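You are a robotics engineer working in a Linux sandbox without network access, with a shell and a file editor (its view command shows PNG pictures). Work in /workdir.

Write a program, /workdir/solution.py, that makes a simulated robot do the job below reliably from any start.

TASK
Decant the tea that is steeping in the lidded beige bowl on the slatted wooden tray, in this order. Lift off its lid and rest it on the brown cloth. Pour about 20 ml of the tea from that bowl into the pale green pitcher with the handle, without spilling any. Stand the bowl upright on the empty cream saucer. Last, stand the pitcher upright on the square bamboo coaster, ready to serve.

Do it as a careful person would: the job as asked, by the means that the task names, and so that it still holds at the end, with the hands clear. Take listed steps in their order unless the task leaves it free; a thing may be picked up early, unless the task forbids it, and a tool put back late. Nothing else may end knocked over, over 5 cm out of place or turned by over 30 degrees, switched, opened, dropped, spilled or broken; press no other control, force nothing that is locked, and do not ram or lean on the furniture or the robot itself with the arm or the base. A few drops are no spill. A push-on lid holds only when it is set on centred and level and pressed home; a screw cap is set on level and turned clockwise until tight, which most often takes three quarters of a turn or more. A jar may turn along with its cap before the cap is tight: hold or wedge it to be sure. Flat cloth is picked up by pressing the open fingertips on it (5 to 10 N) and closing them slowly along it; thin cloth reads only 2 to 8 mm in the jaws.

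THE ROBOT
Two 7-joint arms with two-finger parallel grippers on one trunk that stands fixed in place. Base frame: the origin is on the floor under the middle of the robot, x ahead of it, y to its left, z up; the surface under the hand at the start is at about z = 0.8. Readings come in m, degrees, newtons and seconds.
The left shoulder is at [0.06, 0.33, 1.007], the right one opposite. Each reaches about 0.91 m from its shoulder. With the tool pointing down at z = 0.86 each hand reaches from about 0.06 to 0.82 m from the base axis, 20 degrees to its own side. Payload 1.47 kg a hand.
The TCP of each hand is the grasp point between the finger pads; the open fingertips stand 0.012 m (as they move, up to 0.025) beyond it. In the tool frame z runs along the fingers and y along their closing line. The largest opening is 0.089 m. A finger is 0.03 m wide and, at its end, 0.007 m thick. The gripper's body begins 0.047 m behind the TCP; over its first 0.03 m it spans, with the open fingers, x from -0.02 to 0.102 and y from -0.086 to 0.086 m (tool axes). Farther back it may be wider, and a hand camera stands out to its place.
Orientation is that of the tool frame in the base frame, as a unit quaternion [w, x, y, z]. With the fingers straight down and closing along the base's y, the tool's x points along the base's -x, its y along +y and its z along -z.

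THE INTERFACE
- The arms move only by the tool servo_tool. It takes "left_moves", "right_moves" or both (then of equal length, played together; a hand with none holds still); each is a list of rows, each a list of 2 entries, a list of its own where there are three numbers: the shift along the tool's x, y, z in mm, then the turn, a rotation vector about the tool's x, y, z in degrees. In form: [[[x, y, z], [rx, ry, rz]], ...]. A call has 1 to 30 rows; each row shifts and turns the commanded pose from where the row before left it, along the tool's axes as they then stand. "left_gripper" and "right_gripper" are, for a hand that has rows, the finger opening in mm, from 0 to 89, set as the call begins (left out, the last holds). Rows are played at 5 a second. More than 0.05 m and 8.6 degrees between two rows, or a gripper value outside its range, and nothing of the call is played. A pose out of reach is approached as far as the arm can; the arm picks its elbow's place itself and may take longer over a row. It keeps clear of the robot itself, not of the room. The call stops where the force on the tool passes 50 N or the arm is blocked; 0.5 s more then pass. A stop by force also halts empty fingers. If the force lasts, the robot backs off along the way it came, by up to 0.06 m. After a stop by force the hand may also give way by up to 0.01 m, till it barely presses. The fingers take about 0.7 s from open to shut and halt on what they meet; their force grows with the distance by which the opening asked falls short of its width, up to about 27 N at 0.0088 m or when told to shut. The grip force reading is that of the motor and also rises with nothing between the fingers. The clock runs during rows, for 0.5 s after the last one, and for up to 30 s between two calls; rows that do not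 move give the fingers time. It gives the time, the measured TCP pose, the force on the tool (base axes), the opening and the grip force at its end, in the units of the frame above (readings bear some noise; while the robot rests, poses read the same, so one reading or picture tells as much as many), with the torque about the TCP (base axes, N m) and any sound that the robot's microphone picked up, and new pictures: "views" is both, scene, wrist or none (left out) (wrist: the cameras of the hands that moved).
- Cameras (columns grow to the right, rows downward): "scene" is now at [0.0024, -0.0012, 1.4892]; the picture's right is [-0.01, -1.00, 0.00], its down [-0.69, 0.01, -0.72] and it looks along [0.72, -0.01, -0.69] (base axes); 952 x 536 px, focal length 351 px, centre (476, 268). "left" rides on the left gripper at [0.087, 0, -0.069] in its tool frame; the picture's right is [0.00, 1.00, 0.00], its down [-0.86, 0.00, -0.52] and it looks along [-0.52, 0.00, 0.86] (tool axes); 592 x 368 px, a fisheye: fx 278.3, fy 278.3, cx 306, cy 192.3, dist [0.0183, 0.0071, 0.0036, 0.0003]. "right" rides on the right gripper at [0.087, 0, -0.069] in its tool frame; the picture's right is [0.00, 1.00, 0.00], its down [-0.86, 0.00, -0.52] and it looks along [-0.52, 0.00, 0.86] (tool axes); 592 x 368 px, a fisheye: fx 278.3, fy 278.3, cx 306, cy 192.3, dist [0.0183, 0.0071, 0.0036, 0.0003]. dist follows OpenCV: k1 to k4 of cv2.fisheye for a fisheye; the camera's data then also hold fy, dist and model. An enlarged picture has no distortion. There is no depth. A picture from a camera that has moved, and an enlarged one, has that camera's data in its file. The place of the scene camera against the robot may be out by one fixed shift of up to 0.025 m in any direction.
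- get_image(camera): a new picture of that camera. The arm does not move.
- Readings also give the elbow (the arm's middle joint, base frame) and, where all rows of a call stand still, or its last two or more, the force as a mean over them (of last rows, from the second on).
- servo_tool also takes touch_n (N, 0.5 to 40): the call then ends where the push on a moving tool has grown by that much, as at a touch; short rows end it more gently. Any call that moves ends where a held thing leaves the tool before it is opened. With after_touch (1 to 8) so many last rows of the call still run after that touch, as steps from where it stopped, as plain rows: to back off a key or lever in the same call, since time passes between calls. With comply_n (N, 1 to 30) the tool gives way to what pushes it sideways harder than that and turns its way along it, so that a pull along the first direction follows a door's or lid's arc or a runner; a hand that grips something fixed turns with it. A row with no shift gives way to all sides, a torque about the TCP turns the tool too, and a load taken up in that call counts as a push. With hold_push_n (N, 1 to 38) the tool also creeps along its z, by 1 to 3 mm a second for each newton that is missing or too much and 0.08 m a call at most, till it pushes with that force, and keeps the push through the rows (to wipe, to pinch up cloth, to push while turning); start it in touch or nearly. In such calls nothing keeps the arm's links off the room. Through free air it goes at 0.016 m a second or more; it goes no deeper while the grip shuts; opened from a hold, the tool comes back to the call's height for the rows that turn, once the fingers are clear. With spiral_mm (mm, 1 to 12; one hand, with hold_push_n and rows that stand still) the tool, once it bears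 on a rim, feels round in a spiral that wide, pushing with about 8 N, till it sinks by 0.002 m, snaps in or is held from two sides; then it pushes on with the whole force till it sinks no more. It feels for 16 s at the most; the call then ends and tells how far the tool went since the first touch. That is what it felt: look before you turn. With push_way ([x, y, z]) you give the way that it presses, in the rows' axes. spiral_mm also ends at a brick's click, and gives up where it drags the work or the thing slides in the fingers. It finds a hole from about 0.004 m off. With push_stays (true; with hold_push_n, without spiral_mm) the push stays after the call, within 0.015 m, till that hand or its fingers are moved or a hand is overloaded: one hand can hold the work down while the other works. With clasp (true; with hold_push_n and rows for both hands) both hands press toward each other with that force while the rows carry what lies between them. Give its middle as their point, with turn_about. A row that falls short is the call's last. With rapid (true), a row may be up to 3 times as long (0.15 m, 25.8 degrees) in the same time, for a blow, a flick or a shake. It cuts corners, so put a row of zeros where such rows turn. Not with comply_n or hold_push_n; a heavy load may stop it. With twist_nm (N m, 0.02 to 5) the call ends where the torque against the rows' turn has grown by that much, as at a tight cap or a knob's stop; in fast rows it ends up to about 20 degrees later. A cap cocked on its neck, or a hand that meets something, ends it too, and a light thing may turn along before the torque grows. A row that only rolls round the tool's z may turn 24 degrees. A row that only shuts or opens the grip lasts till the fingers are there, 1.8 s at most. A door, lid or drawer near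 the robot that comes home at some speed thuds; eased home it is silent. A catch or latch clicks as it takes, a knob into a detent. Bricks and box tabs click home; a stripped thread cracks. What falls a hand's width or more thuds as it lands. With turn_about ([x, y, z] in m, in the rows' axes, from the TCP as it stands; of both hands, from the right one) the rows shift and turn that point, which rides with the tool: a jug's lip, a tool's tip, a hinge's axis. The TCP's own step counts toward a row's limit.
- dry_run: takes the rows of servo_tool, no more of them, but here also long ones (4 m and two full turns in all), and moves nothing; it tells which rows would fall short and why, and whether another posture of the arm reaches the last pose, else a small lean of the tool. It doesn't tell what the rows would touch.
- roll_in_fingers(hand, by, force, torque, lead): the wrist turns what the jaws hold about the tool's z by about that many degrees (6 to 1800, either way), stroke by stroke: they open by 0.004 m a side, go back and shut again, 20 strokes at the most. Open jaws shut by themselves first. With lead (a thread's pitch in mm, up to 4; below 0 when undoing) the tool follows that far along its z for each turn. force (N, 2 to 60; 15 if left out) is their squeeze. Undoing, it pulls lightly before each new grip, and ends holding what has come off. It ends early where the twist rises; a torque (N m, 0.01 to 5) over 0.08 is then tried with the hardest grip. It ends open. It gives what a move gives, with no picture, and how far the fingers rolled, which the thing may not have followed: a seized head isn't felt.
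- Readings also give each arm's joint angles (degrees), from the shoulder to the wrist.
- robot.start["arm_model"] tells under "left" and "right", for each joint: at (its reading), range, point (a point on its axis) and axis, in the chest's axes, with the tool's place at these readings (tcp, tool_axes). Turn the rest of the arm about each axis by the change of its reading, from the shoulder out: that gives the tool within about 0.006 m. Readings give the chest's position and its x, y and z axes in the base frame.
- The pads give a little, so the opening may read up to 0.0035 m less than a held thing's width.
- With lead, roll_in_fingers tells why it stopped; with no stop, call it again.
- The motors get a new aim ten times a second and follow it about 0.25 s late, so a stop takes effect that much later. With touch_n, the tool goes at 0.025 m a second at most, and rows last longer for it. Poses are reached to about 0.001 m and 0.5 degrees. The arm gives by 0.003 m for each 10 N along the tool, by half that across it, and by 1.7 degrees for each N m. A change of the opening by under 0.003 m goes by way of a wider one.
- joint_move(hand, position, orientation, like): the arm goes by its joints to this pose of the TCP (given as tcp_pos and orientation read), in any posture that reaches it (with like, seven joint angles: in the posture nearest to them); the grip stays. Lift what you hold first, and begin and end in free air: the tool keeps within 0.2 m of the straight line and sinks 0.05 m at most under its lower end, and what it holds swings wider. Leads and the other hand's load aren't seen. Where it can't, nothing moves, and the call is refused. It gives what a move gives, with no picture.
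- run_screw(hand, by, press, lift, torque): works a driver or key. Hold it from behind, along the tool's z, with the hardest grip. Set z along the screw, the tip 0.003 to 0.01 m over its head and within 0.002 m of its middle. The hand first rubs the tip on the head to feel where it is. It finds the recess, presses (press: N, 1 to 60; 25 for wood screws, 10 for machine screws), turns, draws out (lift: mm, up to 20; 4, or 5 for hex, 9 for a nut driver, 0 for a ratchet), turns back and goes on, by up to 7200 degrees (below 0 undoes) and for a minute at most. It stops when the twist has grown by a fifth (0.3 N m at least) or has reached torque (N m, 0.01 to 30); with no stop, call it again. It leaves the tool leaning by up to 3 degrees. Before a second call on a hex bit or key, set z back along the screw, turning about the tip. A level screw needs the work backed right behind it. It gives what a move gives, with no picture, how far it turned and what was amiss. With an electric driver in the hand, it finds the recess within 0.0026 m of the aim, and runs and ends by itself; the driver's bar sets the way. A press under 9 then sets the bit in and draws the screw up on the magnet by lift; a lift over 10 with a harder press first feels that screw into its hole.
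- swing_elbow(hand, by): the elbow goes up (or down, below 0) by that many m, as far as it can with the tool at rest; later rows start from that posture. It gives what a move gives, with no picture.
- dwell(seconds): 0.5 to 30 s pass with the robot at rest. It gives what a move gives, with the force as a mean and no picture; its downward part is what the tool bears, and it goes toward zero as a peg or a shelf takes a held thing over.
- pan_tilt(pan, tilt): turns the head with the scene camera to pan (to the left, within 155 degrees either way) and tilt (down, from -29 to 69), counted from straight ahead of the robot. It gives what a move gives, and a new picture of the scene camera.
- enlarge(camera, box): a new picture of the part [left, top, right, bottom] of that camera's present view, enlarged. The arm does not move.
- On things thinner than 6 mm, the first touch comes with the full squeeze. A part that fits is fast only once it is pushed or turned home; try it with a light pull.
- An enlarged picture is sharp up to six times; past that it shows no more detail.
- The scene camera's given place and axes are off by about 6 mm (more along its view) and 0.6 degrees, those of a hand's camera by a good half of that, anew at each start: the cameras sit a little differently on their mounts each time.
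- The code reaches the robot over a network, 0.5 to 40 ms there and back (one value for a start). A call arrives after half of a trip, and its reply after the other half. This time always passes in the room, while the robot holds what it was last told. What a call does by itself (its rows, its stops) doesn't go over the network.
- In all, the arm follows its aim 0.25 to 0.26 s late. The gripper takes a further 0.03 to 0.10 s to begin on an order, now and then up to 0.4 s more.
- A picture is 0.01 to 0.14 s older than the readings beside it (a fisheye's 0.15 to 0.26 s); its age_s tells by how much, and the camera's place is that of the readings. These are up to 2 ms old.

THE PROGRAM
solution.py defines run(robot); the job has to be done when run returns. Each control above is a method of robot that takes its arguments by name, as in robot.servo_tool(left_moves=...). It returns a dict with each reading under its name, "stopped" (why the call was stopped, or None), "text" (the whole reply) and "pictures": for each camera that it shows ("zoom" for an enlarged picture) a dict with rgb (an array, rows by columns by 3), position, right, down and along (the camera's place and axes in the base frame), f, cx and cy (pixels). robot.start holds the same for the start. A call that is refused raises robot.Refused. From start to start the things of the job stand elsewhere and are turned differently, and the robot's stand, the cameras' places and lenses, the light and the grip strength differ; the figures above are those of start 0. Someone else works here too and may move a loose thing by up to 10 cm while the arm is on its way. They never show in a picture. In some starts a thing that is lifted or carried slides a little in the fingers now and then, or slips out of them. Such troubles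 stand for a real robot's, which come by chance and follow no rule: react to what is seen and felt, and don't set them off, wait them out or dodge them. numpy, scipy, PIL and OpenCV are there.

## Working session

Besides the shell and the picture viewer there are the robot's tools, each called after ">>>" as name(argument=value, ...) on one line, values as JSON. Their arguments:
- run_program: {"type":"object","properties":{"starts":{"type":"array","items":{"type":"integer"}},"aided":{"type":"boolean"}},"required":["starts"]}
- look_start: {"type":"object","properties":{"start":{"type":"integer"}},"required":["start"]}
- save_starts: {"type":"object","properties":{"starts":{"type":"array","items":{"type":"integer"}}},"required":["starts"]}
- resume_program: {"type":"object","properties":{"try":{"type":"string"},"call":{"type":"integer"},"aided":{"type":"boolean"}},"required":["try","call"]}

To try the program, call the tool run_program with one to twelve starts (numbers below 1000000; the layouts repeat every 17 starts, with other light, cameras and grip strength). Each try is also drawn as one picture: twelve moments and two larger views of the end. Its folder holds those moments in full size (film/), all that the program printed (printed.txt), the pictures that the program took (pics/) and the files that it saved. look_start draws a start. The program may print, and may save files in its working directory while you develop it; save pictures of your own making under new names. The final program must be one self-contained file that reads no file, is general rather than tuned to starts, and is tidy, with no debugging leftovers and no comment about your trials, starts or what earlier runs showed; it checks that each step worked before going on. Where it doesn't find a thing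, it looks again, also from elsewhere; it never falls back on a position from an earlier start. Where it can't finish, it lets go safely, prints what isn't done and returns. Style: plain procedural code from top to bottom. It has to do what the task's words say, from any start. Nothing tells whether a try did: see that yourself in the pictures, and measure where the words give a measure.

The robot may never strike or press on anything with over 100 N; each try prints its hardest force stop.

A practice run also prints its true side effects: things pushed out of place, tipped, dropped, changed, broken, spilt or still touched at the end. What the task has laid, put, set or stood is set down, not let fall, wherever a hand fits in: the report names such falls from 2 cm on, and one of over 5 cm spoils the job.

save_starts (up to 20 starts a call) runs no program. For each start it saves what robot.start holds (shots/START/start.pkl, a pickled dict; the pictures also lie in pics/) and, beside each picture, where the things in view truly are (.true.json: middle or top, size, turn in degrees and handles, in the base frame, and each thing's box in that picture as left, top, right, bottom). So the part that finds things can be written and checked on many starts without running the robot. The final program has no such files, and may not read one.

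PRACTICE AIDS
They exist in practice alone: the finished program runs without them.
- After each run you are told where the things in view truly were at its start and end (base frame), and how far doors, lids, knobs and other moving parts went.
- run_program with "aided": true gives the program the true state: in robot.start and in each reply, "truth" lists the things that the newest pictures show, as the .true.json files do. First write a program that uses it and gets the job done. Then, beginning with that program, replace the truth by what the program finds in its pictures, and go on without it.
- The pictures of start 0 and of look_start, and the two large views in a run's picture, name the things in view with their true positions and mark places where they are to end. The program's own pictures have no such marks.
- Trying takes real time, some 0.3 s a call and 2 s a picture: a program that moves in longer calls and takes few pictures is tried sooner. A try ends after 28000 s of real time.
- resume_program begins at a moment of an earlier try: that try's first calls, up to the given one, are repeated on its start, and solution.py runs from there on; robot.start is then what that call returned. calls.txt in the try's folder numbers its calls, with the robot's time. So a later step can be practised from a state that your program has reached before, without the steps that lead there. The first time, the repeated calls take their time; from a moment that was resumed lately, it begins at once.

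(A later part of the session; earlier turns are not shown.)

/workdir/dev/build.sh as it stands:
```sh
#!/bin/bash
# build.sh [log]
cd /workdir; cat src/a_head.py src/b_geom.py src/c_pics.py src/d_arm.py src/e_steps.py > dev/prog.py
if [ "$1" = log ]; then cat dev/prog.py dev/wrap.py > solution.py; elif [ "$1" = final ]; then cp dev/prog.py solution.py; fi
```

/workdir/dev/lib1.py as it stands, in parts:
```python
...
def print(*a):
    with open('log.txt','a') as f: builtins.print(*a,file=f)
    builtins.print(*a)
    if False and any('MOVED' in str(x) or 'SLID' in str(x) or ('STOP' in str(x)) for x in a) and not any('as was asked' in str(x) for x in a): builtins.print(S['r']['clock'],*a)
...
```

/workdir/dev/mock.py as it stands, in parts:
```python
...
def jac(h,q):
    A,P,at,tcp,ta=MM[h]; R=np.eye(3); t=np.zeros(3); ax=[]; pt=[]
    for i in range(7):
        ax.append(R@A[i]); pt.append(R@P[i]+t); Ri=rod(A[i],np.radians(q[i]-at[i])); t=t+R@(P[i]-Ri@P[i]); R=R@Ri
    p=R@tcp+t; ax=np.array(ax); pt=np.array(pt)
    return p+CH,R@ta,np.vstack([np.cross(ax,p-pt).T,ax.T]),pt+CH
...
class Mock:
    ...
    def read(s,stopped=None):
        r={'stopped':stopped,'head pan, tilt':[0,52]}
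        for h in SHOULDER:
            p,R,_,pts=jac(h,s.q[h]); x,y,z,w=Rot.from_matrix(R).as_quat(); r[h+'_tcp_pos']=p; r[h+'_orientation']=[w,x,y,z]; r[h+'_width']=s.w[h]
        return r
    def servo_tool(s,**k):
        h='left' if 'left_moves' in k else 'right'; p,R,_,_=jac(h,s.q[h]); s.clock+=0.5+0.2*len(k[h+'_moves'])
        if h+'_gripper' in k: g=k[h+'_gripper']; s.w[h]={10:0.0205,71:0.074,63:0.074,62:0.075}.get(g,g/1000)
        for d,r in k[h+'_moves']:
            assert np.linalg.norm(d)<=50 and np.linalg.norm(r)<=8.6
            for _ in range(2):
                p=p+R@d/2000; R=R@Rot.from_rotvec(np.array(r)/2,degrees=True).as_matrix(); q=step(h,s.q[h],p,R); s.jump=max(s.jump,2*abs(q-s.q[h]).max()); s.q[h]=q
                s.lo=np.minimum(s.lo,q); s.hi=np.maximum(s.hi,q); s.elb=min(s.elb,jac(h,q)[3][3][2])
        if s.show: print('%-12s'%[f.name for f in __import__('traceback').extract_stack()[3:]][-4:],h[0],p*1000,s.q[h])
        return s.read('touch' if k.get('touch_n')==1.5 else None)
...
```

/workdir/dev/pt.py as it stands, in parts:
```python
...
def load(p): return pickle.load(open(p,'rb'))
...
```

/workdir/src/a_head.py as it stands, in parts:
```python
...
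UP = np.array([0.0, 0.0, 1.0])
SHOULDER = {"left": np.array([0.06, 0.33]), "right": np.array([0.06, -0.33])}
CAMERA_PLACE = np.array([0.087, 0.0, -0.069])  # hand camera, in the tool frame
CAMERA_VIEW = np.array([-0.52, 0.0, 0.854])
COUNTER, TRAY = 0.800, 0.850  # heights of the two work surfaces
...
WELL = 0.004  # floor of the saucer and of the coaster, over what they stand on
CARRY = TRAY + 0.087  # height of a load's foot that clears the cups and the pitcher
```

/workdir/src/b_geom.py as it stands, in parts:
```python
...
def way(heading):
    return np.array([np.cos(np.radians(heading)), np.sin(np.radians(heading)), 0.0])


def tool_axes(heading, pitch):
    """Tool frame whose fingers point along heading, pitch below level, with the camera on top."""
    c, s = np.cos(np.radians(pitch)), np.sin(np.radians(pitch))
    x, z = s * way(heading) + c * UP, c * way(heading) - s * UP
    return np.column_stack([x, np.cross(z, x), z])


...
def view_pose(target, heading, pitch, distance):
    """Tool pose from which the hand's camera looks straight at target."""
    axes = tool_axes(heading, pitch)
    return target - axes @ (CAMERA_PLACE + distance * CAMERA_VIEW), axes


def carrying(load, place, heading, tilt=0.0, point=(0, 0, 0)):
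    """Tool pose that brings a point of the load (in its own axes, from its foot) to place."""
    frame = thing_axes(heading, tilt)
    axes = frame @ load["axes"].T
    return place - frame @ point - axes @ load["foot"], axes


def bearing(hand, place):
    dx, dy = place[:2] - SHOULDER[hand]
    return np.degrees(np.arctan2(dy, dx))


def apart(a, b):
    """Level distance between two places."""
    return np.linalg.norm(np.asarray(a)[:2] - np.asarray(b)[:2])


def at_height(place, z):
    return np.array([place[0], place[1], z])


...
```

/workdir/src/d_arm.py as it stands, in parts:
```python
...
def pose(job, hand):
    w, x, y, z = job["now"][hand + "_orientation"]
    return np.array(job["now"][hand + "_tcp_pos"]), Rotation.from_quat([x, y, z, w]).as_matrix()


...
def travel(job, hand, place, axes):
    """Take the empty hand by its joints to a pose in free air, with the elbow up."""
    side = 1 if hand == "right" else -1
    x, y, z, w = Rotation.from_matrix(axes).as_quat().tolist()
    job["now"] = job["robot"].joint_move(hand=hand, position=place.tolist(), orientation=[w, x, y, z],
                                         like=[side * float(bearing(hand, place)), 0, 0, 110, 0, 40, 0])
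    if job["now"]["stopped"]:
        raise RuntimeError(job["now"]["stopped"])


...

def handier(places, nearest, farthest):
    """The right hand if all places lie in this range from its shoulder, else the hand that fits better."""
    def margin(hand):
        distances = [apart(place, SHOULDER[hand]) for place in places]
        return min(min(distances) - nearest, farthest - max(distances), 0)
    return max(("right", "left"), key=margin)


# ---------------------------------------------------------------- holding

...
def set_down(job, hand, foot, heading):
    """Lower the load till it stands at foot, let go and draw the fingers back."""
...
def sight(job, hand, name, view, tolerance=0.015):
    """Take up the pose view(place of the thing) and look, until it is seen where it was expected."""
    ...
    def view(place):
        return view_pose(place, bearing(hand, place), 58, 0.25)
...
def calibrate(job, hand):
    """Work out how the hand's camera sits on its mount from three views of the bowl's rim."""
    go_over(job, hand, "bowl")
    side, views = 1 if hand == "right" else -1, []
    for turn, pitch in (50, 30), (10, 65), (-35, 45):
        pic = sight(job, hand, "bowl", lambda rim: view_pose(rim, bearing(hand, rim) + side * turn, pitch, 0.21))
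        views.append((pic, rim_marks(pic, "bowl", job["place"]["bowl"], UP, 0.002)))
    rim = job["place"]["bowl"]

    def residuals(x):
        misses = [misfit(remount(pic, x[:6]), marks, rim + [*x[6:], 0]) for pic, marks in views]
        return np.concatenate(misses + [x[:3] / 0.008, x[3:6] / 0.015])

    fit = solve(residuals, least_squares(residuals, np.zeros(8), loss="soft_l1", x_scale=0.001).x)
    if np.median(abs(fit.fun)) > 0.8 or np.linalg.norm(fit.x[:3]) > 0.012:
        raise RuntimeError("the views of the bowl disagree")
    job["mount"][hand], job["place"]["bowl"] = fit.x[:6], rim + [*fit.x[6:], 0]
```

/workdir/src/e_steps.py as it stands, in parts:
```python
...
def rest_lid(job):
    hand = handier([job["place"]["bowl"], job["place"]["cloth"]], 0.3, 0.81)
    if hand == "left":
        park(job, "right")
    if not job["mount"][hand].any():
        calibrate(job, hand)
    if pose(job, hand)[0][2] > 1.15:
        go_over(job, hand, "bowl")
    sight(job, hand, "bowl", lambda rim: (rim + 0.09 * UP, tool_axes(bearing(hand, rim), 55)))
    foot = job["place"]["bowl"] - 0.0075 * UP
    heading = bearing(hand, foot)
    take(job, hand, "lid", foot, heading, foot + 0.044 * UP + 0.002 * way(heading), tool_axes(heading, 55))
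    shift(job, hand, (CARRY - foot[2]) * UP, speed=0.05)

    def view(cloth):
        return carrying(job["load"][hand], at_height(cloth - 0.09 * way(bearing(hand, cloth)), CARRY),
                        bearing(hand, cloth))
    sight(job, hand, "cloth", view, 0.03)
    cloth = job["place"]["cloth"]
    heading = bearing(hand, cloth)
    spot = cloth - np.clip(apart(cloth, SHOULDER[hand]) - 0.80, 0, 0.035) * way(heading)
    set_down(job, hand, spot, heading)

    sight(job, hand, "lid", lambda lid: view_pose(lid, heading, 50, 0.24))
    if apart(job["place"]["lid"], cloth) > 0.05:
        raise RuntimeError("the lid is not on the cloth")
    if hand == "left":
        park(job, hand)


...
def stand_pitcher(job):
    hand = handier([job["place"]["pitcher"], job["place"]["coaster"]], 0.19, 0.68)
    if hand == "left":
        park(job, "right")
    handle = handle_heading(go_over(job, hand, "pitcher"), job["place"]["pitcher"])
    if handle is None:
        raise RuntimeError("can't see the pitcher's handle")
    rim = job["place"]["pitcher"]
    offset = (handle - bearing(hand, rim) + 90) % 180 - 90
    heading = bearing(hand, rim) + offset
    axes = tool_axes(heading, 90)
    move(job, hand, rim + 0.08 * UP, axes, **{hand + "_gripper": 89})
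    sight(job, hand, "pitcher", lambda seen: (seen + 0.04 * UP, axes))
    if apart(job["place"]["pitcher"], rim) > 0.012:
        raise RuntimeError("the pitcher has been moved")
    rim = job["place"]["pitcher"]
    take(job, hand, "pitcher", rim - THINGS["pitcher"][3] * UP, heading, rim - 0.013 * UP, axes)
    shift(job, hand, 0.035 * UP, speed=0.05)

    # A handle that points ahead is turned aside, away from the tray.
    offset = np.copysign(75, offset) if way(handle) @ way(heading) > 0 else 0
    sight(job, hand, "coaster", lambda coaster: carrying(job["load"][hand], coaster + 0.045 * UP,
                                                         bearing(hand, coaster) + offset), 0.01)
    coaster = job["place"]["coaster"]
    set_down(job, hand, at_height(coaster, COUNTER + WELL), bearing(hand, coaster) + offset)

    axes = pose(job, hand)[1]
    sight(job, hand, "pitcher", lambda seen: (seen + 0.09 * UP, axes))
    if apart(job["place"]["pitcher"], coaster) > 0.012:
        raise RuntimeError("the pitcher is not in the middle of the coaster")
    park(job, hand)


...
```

```bash
cd /workdir && python3 - <<'E'
s=open('dev/mock.py').read()
s=s.replace("            for _ in range(2):\n                p=p+R@d/2000;","            dd=R@d/2000\n            for _ in range(2):\n                p=p+dd;")
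open('dev/mock.py','w').write(s)
s=open('src/e_steps.py').read()
i=s.index("    def view(cloth):"); j=s.index("    spot = cloth")
s=s[:i]+'''    def facing(cloth):
        """A near cloth is met from the side, so that the wrist never stands straight."""
        return bearing(hand, cloth) + INWARD[hand] * np.interp(apart(cloth, SHOULDER[hand]), (0.6, 0.72), (35, 0))

    sight(job, hand, "cloth", lambda cloth: carrying(
        job["load"][hand], at_height(cloth - 0.09 * way(facing(cloth)), CARRY), facing(cloth)), 0.03)
    cloth = job["place"]["cloth"]
    heading = facing(cloth)
'''+s[j:]
open('src/e_steps.py','w').write(s)
s=open('src/d_arm.py').read()
s=s.replace('''    side = 1 if hand == "right" else -1
    x, y''','''    x, y''').replace("like=[side * float(bearing(hand, place))","like=[INWARD[hand] * float(bearing(hand, place))")
s=s.replace('''    side, views = 1 if hand == "right" else -1, []
    for turn, pitch in (50, 30), (10, 65), (-35, 45):
        pic = sight(job, hand, "bowl", lambda rim: view_pose(rim, bearing(hand, rim) + side * turn, pitch, 0.21))
''','''    views = []
    for turn, pitch in (50, 30), (10, 65), (-35, 45):
        pic = sight(job, hand, "bowl",
                    lambda rim: view_pose(rim, bearing(hand, rim) + INWARD[hand] * turn, pitch, 0.21))
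''')
open('src/d_arm.py','w').write(s)
s=open('src/a_head.py').read()
s=s.replace('CAMERA_PLACE =','INWARD = {"left": -1, "right": 1}  # sign of a turn toward the robot\'s middle\nCAMERA_PLACE =')
open('src/a_head.py','w').write(s)
E
dev/build.sh; (python3 dev/mock.py all > dev/mock_all.txt &  python3 dev/mock.py moved 1 34 > dev/mock_m.txt; wait); cat dev/mock_all.txt dev/mock_m.txt
```

```text
 0     [  -6.  -36.  -31.   72.  -57.   12. -138.] [ 61.  54.  19. 153.  88.  89.  87.] jump 16 elbow 1.14 t 166 
 1 BAD [  -7.  -58.  -16.   72.  -57.   12. -133.] [ 53.  54.  14. 175.  87.  88.  87.] jump 16 elbow 1.14 t 167 
 2     [  -6.  -52.  -40.   72.  -57.   12. -142.] [ 82.  54.  24. 161.  89.  97.  87.] jump 16 elbow 1.14 t 168 
 3     [  -6.  -22.  -28.   72.  -57.   12. -134.] [ 53.  54.  16. 143.  88.  81.  87.] jump 16 elbow 1.14 t 167 
 4     [  -8.  -17.  -22.   86.  -58.    8. -133.] [ 65.  46.  21. 142.  90.  78.  88.] jump 16 elbow 1.17 t 169 
 5 BAD [ -21.  -56.  -24.   72.  -57.   12. -141.] [ 45.  54.  11. 175.  89.  95.  87.] jump 16 elbow 1.14 t 165 
 6     [ -11.  -61.  -31.   73.  -52.   18. -144.] [ 68.  53.  34. 169.  80. 100.  84.] jump 16 elbow 1.14 t 189 
 7     [  -6.  -31.  -16.   72.  -57.   12. -136.] [ 67.  54.  25. 150.  88.  86.  87.] jump 16 elbow 1.14 t 167 
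 8     [ -25.  -45.  -22.   73.  -51.   12. -140.] [ 45.  53.  39. 158.  75.  93.  86.] jump 15 elbow 1.14 t 169 
 9     [ -44.  -58.  -48.   73.  -51.   12. -144.] [ 39.  53.  20. 164.  75. 100.  83.] jump 15 elbow 1.14 t 169 
10     [  -8.  -24.  -26.   86.  -58.    8. -134.] [ 53.  46.  16. 145.  90.  82.  88.] jump 16 elbow 1.17 t 167 
11     [  -7.  -39.  -16.   72.  -57.   12. -137.] [ 45.  54.  12. 163.  88.  87.  87.] jump 16 elbow 1.14 t 164 
12     [  -9.  -22.  -33.   86.  -58.    8. -133.] [ 68.  46.  18. 144.  90.  76.  88.] jump 16 elbow 1.17 t 173 
13     [ -10.  -59.  -31.   67.  -55.   18. -145.] [ 70.  45.  41. 169.  89. 101.  86.] jump 16 elbow 1.18 t 188 
14     [  -8.  -39.  -19.   86.  -58.    8. -138.] [ 56.  46.  17. 162.  90.  90.  88.] jump 16 elbow 1.17 t 167 
15     [  -6.  -35.  -16.   72.  -57.   12. -135.] [ 52.  54.  20. 159.  88.  83.  87.] jump 16 elbow 1.14 t 166 
16     [  -8.  -26.  -14.   72.  -57.   12. -133.] [ 61.  54.  17. 151.  87.  75.  87.] jump 16 elbow 1.14 t 167 
 0 p 0.47 -0.05 c 0.47 -0.15 cl 0.66 0.25     [ -13.  -24.  -29.   50.  -57.   18. -135.] [ 69.  50.  44. 145.  88.  83.  87.] jump 16 elbow 1.17 t 186 
 1 p 0.31  0.15 c 0.28 -0.31 cl 0.48 0.34     [  -7.  -57.  -29.   74.  -57.   12. -133.] [ 66.  53.  20. 172.  87.  88.  87.] jump 16 elbow 1.14 t 170 
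 2 p 0.37  0.01 c 0.44 -0.23 cl 0.47 0.26     [  -6.  -33.  -16.   89.  -57.    5. -137.] [ 48.  43.  20. 151.  88.  87.  87.] jump 16 elbow 1.19 t 166 
 3 p 0.43 -0.05 c 0.44 -0.22 cl 0.47 0.31     [  -6.  -32.  -28.   84.  -57.    9. -137.] [ 56.  47.  15. 151.  88.  87.  87.] jump 16 elbow 1.17 t 166 
 4 p 0.23  0.20 c 0.45 -0.08 cl 0.56 0.33     [  -9.  -11.  -22.   68.  -58.   12. -133.] [ 72.  56.  22. 133.  90.  76.  88.] jump 16 elbow 1.13 t 171 
 5 p 0.45 -0.17 c 0.23 -0.32 cl 0.66 0.27 BAD [ -13.  -12.  -29.   18.  -57.   18. -140.] [ 75.  59.  44. 148.  89. 104.  87.] jump 220 elbow 1.11 t 329 ['stand_pitcher: the left hand fell short of its aim']
 6 p 0.26 -0.15 c 0.23 -0.22 cl 0.55 0.48 BAD [ -16.  -89.  -37.   73.  -52.   17. -152.] [ 68.  53.  34. 175.  80. 109.  84.] jump 16 elbow 1.07 t 189 
 7 p 0.40  0.05 c 0.24 -0.11 cl 0.64 0.35     [ -10.  -39.  -29.   50.  -57.   20. -134.] [ 69.  50.  44. 162.  88.  81.  87.] jump 16 elbow 1.17 t 188 
 8 p 0.37 -0.14 c 0.36 -0.36 cl 0.70 0.18     [ -31.  -59.  -22.   68.  -51.   13. -144.] [ 39.  56.  31. 164.  75. 100.  83.] jump 15 elbow 1.13 t 165 
 9 p 0.32 -0.31 c 0.32 -0.55 cl 0.71 0.27 BAD [ -20.    7.  -22.  -89.  -51.   25. -115.] [ 41. 122.   9. 114.  71. 115.  83.] jump 187 elbow 0.81 t 76 ['rest_lid: the left hand fell short of its aim']
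10 p 0.45 -0.04 c 0.39 -0.33 cl 0.56 0.33     [  -8.  -31.  -19.   68.  -58.   12. -135.] [ 47.  56.  13. 154.  90.  84.  88.] jump 16 elbow 1.13 t 166 
11 p 0.36 -0.11 c 0.23 -0.24 cl 0.56 0.18 BAD [  -8.  -62.  -27.   89.  -57.    5. -144.] [ 64.  43.  15. 177.  89. 100.  87.] jump 16 elbow 1.19 t 168 
12 p 0.35  0.08 c 0.40 -0.42 cl 0.59 0.13     [  -8.  -27.  -26.   92.  -58.    4. -134.] [ 55.  41.  19. 150.  90.  82.  88.] jump 16 elbow 1.19 t 169 
13 p 0.36 -0.18 c 0.33 -0.19 cl 0.65 0.38     [ -17.  -68.  -31.   67.  -55.   20. -148.] [ 70.  45.  41. 167.  89. 105.  86.] jump 16 elbow 1.17 t 188 
14 p 0.44 -0.10 c 0.41 -0.32 cl 0.46 0.25     [  -8.  -36.  -19.   92.  -58.    4. -138.] [ 46.  41.  21. 153.  90.  89.  88.] jump 16 elbow 1.19 t 167 
15 p 0.46  0.06 c 0.23 -0.19 cl 0.54 0.18     [  -7.  -54.  -15.   89.  -57.    4. -133.] [ 47.  43.  17. 173.  88.  86.  87.] jump 16 elbow 1.19 t 166 
16 p 0.34  0.31 c 0.32  0.02 cl 0.50 0.21     [ -10.  -86.  -20.   84.  -57.    4. -133.] [ 59.  43.  24. 171.  87.  73.  87.] jump 16 elbow 1.08 t 173 
 0 p 0.47 -0.04 c 0.47 -0.15 cl 0.46 0.29     [  -6.  -23.  -20.   89.  -57.    7. -134.] [ 50.  44.  16. 144.  88.  82.  87.] jump 16 elbow 1.18 t 167 
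 1 p 0.31  0.15 c 0.23 -0.27 cl 0.66 0.30     [ -13.  -75.  -29.   50.  -57.   19. -133.] [ 69.  50.  44. 169.  87.  86.  87.] jump 16 elbow 1.14 t 194 
 2 p 0.36 -0.05 c 0.49 -0.21 cl 0.64 0.22     [  -6.  -47.  -19.   70.  -57.   12. -141.] [ 49.  55.  18. 159.  89.  95.  87.] jump 16 elbow 1.13 t 165 
 3 p 0.41  0.14 c 0.48 -0.41 cl 0.59 0.38     [  -8.  -17.  -33.   50.  -57.   18. -133.] [ 69.  50.  44. 141.  87.  73.  87.] jump 16 elbow 1.17 t 191 
 4 p 0.39  0.18 c 0.47 -0.27 cl 0.61 0.32 BAD [  -1.   -2.  -14.  -21.  -58.   24. -120.] [ 42.  85.  44. 124.  76.  90.  88.] jump 128 elbow 0.98 t 108 ['rest_lid: the left hand fell short of its aim']
 5 p 0.43 -0.18 c 0.24 -0.42 cl 0.61 0.37 BAD [ -15.  -61.  -29.   50.  -57.   19. -142.] [ 69.  50.  44. 176.  89.  97.  87.] jump 16 elbow 1.17 t 190 
 6 p 0.38 -0.05 c 0.26 -0.10 cl 0.48 0.43     [ -13.  -43.  -79.   73.  -52.    3. -139.] [ 68.  53.  34. 162.  80.  91.  84.] jump 16 elbow 1.14 t 191 
 7 p 0.23 -0.00 c 0.27 -0.03 cl 0.55 0.18     [  -6.  -56.  -17.   89.  -57.    4. -143.] [ 62.  43.  25. 163.  89.  99.  87.] jump 16 elbow 1.19 t 167 
 8 p 0.26  0.00 c 0.50 -0.37 cl 0.55 0.16     [ -24.  -52.  -31.   78.  -51.    4. -141.] [ 59.  51.  44. 161.  75.  95.  83.] jump 15 elbow 1.15 t 168 
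 9 p 0.37 -0.20 c 0.32 -0.60 cl 0.65 0.33 BAD [ -20.    7.  -22.  -89.  -51.   25. -115.] [ 41. 122.   9. 114.  71. 115.  83.] jump 187 elbow 0.81 t 76 ['rest_lid: the left hand fell short of its aim']
10 p 0.40  0.14 c 0.47 -0.18 cl 0.65 0.28 BAD [  -1.   -2.  -14.  -21.  -58.   24. -120.] [ 42.  85.  44. 124.  76.  90.  88.] jump 128 elbow 0.98 t 108 ['rest_lid: the left hand fell short of its aim']
11 p 0.47 -0.20 c 0.29 -0.33 cl 0.63 0.35     [ -15.  -53.  -29.   50.  -57.   20. -140.] [ 69.  50.  44. 171.  89.  93.  87.] jump 16 elbow 1.17 t 189 
12 p 0.23  0.22 c 0.39 -0.41 cl 0.47 0.26     [  -9.  -34.  -45.   92.  -58.    5. -133.] [ 74.  41.  22. 154.  90.  78.  88.] jump 16 elbow 1.19 t 174 
13 p 0.38 -0.17 c 0.28 -0.38 cl 0.50 0.41     [ -16.  -61.  -56.   67.  -55.   15. -146.] [ 70.  45.  41. 172.  89. 102.  86.] jump 16 elbow 1.18 t 189 
14 p 0.31  0.05 c 0.41 -0.19 cl 0.59 0.33 BAD [  -1.   -2.  -14.  -21.  -58.   24. -120.] [ 42.  85.  44. 124.  76.  90.  88.] jump 128 elbow 0.98 t 108 ['rest_lid: the left hand fell short of its aim']
15 p 0.32  0.15 c 0.23 -0.02 cl 0.47 0.24     [  -7.  -24.  -15.   89.  -57.    4. -133.] [ 64.  43.  22. 149.  88.  76.  87.] jump 16 elbow 1.19 t 167 
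16 p 0.38  0.12 c 0.32 -0.18 cl 0.57 0.18     [  -7.  -35.  -15.   89.  -57.    5. -133.] [ 55.  43.  16. 159.  88.  77.  87.] jump 16 elbow 1.19 t 167 
```

```bash
cd /workdir && cat > dev/reach.py <<'E'
import sys; sys.argv=['x','none']; src=open('dev/mock.py').read().split("if __name__")[0]; exec(src)
np.set_printoptions(precision=3)
for q4 in (0,10,20,25,30,35,40,50,60,170,175,180):
    p,R,J,pts=jac('right',np.array([0,0,0,q4,0,0,0.])); print(q4,pts[5],np.linalg.norm(pts[5]-[0.06,-0.33,1.0068]).round(3),np.linalg.norm(p-pts[5]).round(3),pts[1],pts[4],pts[6])
E
python3 dev/reach.py
```

```text
0 [ 0.035 -0.33   1.642] 0.636 0.258 [ 0.06  -0.33   1.007] [ 0.035 -0.33   1.642] [-0.041 -0.33   1.739]
10 [ 0.096 -0.33   1.651] 0.645 0.258 [ 0.06  -0.33   1.007] [ 0.096 -0.33   1.651] [ 0.038 -0.33   1.759]
20 [ 0.157 -0.33   1.648] 0.649 0.258 [ 0.06  -0.33   1.007] [ 0.157 -0.33   1.648] [ 0.119 -0.33   1.765]
25 [ 0.187 -0.33   1.643] 0.649 0.258 [ 0.06  -0.33   1.007] [ 0.187 -0.33   1.643] [ 0.159 -0.33   1.763]
30 [ 0.217 -0.33   1.635] 0.648 0.258 [ 0.06  -0.33   1.007] [ 0.217 -0.33   1.635] [ 0.199 -0.33   1.757]
35 [ 0.245 -0.33   1.625] 0.645 0.258 [ 0.06  -0.33   1.007] [ 0.245 -0.33   1.625] [ 0.239 -0.33   1.748]
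40 [ 0.273 -0.33   1.612] 0.642 0.258 [ 0.06  -0.33   1.007] [ 0.273 -0.33   1.612] [ 0.277 -0.33   1.735]
50 [ 0.325 -0.33   1.579] 0.631 0.258 [ 0.06  -0.33   1.007] [ 0.325 -0.33   1.579] [ 0.351 -0.33   1.7  ]
60 [ 0.37  -0.33   1.538] 0.615 0.258 [ 0.06  -0.33   1.007] [ 0.37  -0.33   1.538] [ 0.416 -0.33   1.653]
170 [ 0.248 -0.33   0.976] 0.191 0.258 [ 0.06  -0.33   1.007] [ 0.248 -0.33   0.976] [ 0.34  -0.33   0.894]
175 [ 0.22  -0.33   0.965] 0.165 0.258 [ 0.06  -0.33   1.007] [ 0.22  -0.33   0.965] [ 0.304 -0.33   0.875]
180 [ 0.19  -0.33   0.957] 0.139 0.258 [ 0.06  -0.33   1.007] [ 0.19  -0.33   0.957] [ 0.266 -0.33   0.86 ]
```

```bash
cd /workdir && python3 - <<'E'
s=open('src/e_steps.py').read()
s=s.replace('''    hand = handier([job["place"]["bowl"], job["place"]["cloth"]], 0.3, 0.81)
''','''    hand = handier(job["place"]["cloth"], 0.81, job["place"]["bowl"], 0.80)
''')
s=s.replace("tool_axes(bearing(hand, rim), 55)","tool_axes(bearing(hand, rim), 50)").replace("foot + 0.044 * UP + 0.002 * way(heading), tool_axes(heading, 55)","foot + 0.0435 * UP, tool_axes(heading, 50)")
s=s.replace("- 0.80, 0, 0.035) * way(heading)","- 0.82, 0, 0.04) * way(heading)")
s=s.replace('''handier([job["place"]["pitcher"], job["place"]["coaster"]], 0.19, 0.68)''','''handier(job["place"]["pitcher"], 0.65, job["place"]["coaster"], 0.70)''')
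s=s.replace("offset = (handle - bearing(hand, rim) + 90) % 180 - 90","offset = np.clip((handle - bearing(hand, rim) + 90) % 180 - 90, -65, 65)")
i=s.index("    # A handle that points"); j=s.index("    axes = pose(job, hand)[1]\n    sight(job, hand, \"pitcher\"")
s=s[:i]+'''    def facing(coaster):
        """Sideways where the reach allows: the arm folds less and the handle points past the tray."""
        aside = np.interp(apart(coaster, SHOULDER[hand]), (0.55, 0.68), (85, 0))
        return bearing(hand, coaster) + np.copysign(aside, offset)

    sight(job, hand, "coaster", lambda coaster: carrying(job["load"][hand], coaster + 0.045 * UP, facing(coaster)), 0.01)
    coaster = job["place"]["coaster"]
    set_down(job, hand, at_height(coaster, COUNTER + WELL), facing(coaster))

'''+s[j:]
open('src/e_steps.py','w').write(s)
s=open('src/d_arm.py').read()
i=s.index("def handier"); j=s.index("# ---------------------------------------------------------------- holding")
s=s[:i]+'''def handier(left_place, right_reach, right_place, left_reach):
    """The right hand, unless the left place is beyond it and the right place is within the left's reach."""
    beyond = apart(left_place, SHOULDER["right"]) > right_reach
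    return "left" if beyond and apart(right_place, SHOULDER["left"]) < left_reach else "right"


'''+s[j:]
open('src/d_arm.py','w').write(s)
E
cat > dev/wrap.py <<'E'


# ======== development wrapper (logging only)
import pickle, builtins, traceback, time
_D = {"T": {}, "n": 0, "clock": 0, "q": None, "job": None, "pic": None}
_TN = {'bowl':'gaiwan bowl','saucer':'gaiwan saucer','pitcher':'tea pitcher','coaster':'bamboo coaster','cloth':'tea cloth','lid':'gaiwan lid'}
def _log(*a, show=False):
    with open('log.txt', 'a') as f: builtins.print('%.1f' % _D["clock"], *a, file=f)
    if show: builtins.print('%.0f' % _D["clock"], *a)
def print(*a): _log(*a, show=True)
def _r(x, k=1000, d=1): return (np.round(np.asarray(x, float) * k, d) + 0).tolist()
def _true(n):
    t = _D["T"].get(_TN.get(n))
    if t is None: return None
    c = np.array(t['centre'])
    return c - 0.0135 * way(t['yaw']) if n == 'pitcher' else c
class _Proxy:
    def __init__(s, robot): s.r = robot; s.start = robot.start; s.Refused = robot.Refused; s.note(robot.start)
    def note(s, r):
        job = _D["job"]; held = {l["name"]: h for h, l in job["load"].items() if l} if job else {}
        for t in r.get('truth', []):
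            n = {v: k for k, v in _TN.items()}.get(t['name'])
            if not n: continue
            o = _D["T"].get(t['name']); _D["T"][t['name']] = t
            if n in held:
                p, R = pose(job, held[n]); q = R.T @ (t['centre'] - p)
                _log('     held', n, _r(q, d=0), t['tilt'], t['yaw'])
                if _D["q"] and _D["q"][0] == n and np.linalg.norm(q - _D["q"][1]) > 0.0027: _log('SLID', n, _r(_D["q"][1], d=0), _r(q, d=0), t['tilt'], show=True)
                _D["q"] = (n, q); _D["held " + n] = True
            elif _D.pop("held " + n, None): _D["q"] = None; _log('     now at', n, t['centre'], t['tilt'])
            elif o and np.linalg.norm(np.subtract(o['centre'], t['centre'])) > 0.0035: _log('MOVED', n, o['centre'], t['centre'], t.get('tilt'), show=True)
    def __getattr__(s, name):
        def call(**k):
            r = getattr(s.r, name)(**k); _D["clock"] = r.get('clock', _D["clock"])
            where = '/'.join(f.name for f in traceback.extract_stack()[:-1] if f.name in globals() and f.name not in ('run', '_run', 'attempt', 'play', 'move'))
            h = k.get('hand') or ('left' if 'left_moves' in k else 'right')
            if name in ('servo_tool', 'joint_move'):
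                _log(where, h[0], _r(r[h + '_tcp_pos']), _r(r[h + '_joint angles'], 1, 0), r[h + '_force'], r[h + '_width'], r[h + '_gripper_force'], [r[x] for x in r if 'sound' in x or 'hear' in x] or '', (r['stopped'] or '')[:150])
                if r['stopped'] and 'as was asked' not in r['stopped']: _log('STOP', where, r['stopped'][:200], show=True)
            s.note(r)
            if name in ('get_image', 'enlarge'):
                _D["n"] += 1; z = dict(r['pictures']['zoom' if name == 'enlarge' else k['camera']]); job = _D["job"]
                z.update(cam=k['camera'], read={a: b for a, b in job["now"].items() if a not in ('pictures', 'text', 'truth')}, truth=dict(_D["T"]), job=pickle.loads(pickle.dumps({a: b for a, b in job.items() if a not in ('robot', 'now')})))
                z['rgb'] = cv2.imencode('.png', z['rgb'])[1]
                pickle.dump(z, open('%02d_%s.pkl' % (_D["n"], where.split('/')[0]), 'wb')); _log('   picture', _D["n"], where, k['camera'])
            return r
        return call
_attempt, _find, _follow, _tea, _handle, _run, _calibrate = attempt, find, follow_bowl, tea_volume, handle_heading, run, calibrate
def attempt(job, action): _D["job"] = job; _log('=====', action.__name__); return _attempt(job, action)
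def find(pic, name, *a):
    p = _find(pic, name, *a); t = _true(name)
    _log('   find', name, None if p is None else _r(p), 'score %.2f' % _D.get('score', 0), 'err', None if p is None or t is None else _r((p - t)[:2])); return p
def follow_bowl(pic, load, place, axes):
    ok = _follow(pic, load, place, axes); up = axes @ load["axes"][:, 2]; t = _true('bowl')
    _log('   follow', ok, _r(load["foot"]), 'tilt %.1f side %.1f' % (np.degrees(np.arccos(min(1, up[2]))), np.degrees(load["axes"][1, 2])), 'err', None if t is None else _r(place + axes @ load["foot"] + 0.028 * up - t)); return ok
def tea_volume(*a): v = _tea(*a); _log('   tea', v); return v
def handle_heading(*a): v = _handle(*a); _log('   handle', v, _D["T"].get('tea pitcher', {}).get('yaw')); return v
def calibrate(job, hand):
    _calibrate(job, hand); t = _true('bowl'); _log('   mount', _r(job["mount"][hand][:3]), _r(job["mount"][hand][3:], 57.3, 2), 'err', None if t is None else _r((job["place"]["bowl"] - t)[:2]))
def run(robot): _run(_Proxy(robot))
E
cat > dev/build.sh <<'E'
#!/bin/bash
cd /workdir; cat src/a_head.py src/b_geom.py src/c_pics.py src/d_arm.py src/e_steps.py > dev/prog.py
if [ "$1" = log ]; then sed 's/^    if scores.max() < least_score:/    _D["score"] = scores.max()\n&/' dev/prog.py | cat - dev/wrap.py > solution.py; elif [ "$1" = final ]; then cp dev/prog.py solution.py; fi
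E
dev/build.sh log; (python3 dev/mock.py all > dev/mock_all.txt &  python3 dev/mock.py moved 1 34 > dev/mock_m.txt; wait); cat dev/mock_all.txt;  grep BAD dev/mock_m.txt
```

```text
 0     [  -6.  -36.  -32.   78.  -57.    3. -138.] [ 61.  53.  19. 153.  88.  89.  87.] jump 18 elbow 1.14 t 166 
 1 BAD [  -7.  -59.  -16.   78.  -57.    3. -133.] [ 53.  53.  14. 175.  87.  88.  87.] jump 18 elbow 1.14 t 167 
 2     [  -6.  -52.  -37.   78.  -57.    3. -142.] [ 77.  53.  24. 161.  89.  97.  87.] jump 18 elbow 1.14 t 167 
 3     [  -6.  -22.  -30.   78.  -57.    3. -134.] [ 53.  53.  16. 143.  88.  81.  87.] jump 18 elbow 1.14 t 167 
 4     [  -8.  -17.  -22.   91.  -58.    3. -133.] [ 65.  46.  21. 142.  90.  78.  88.] jump 19 elbow 1.17 t 169 
 5 BAD [ -21.  -57.  -24.   78.  -57.    3. -141.] [ 45.  53.  13. 174.  89.  95.  87.] jump 18 elbow 1.14 t 166 
 6     [ -15.  -61.  -31.   73.  -52.   10. -144.] [ 68.  53.  34. 168.  87. 100.  84.] jump 16 elbow 1.14 t 189 
 7     [  -6.  -31.  -20.   78.  -57.    3. -136.] [ 67.  53.  25. 150.  88.  86.  87.] jump 18 elbow 1.14 t 166 
 8     [ -25.  -45.  -22.   78.  -51.    6. -140.] [ 45.  52.  39. 158.  75.  93.  85.] jump 15 elbow 1.14 t 168 
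 9     [ -44.  -58.  -45.   78.  -51.    6. -144.] [ 39.  52.  20. 164.  75. 100.  83.] jump 15 elbow 1.14 t 168 
10     [  -8.  -24.  -27.   91.  -58.    3. -134.] [ 53.  46.  16. 145.  90.  82.  88.] jump 19 elbow 1.17 t 166 
11     [  -7.  -40.  -16.   78.  -57.    3. -137.] [ 45.  53.  13. 163.  88.  87.  87.] jump 18 elbow 1.14 t 165 
12     [  -9.  -22.  -37.   91.  -58.    3. -133.] [ 68.  46.  18. 144.  90.  76.  88.] jump 19 elbow 1.17 t 171 
13     [ -15.  -59.  -31.   67.  -55.   10. -145.] [ 70.  45.  41. 169.  89. 101.  86.] jump 16 elbow 1.18 t 188 
14     [  -8.  -41.  -27.   91.  -58.    3. -138.] [ 56.  46.  17. 161.  90.  90.  88.] jump 19 elbow 1.17 t 166 
15     [  -6.  -35.  -16.   78.  -57.    3. -135.] [ 52.  53.  20. 159.  88.  83.  87.] jump 18 elbow 1.14 t 166 
16     [  -8.  -26.  -15.   77.  -57.    3. -133.] [ 61.  53.  17. 151.  87.  75.  87.] jump 18 elbow 1.14 t 167 
 5 p 0.45 -0.17 c 0.23 -0.32 cl 0.66 0.27 BAD [ -27.  -70.  -29.   50.  -57.   13. -140.] [ 69.  50.  44. 180.  89.  94.  87.] jump 16 elbow 1.15 t 188 
 6 p 0.26 -0.15 c 0.23 -0.22 cl 0.55 0.48 BAD [ -16.  -89.  -31.   73.  -52.    9. -152.] [ 68.  53.  34. 175.  88. 109.  84.] jump 16 elbow 1.07 t 190 
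11 p 0.36 -0.11 c 0.23 -0.24 cl 0.56 0.18 BAD [  -8.  -64.  -22.   89.  -57.   -1. -144.] [ 58.  43.  15. 177.  89. 100.  87.] jump 18 elbow 1.18 t 165 
 1 p 0.31  0.15 c 0.23 -0.27 cl 0.66 0.30 BAD [ -28.  -68.  -29.   50.  -57.   13. -133.] [ 69.  50.  44. 178.  87.  93.  87.] jump 16 elbow 1.16 t 192 
 5 p 0.43 -0.18 c 0.24 -0.42 cl 0.61 0.37 BAD [ -27.  -60.  -29.   50.  -57.   11. -142.] [ 69.  50.  44. 177.  89.  97.  87.] jump 16 elbow 1.17 t 190 
```

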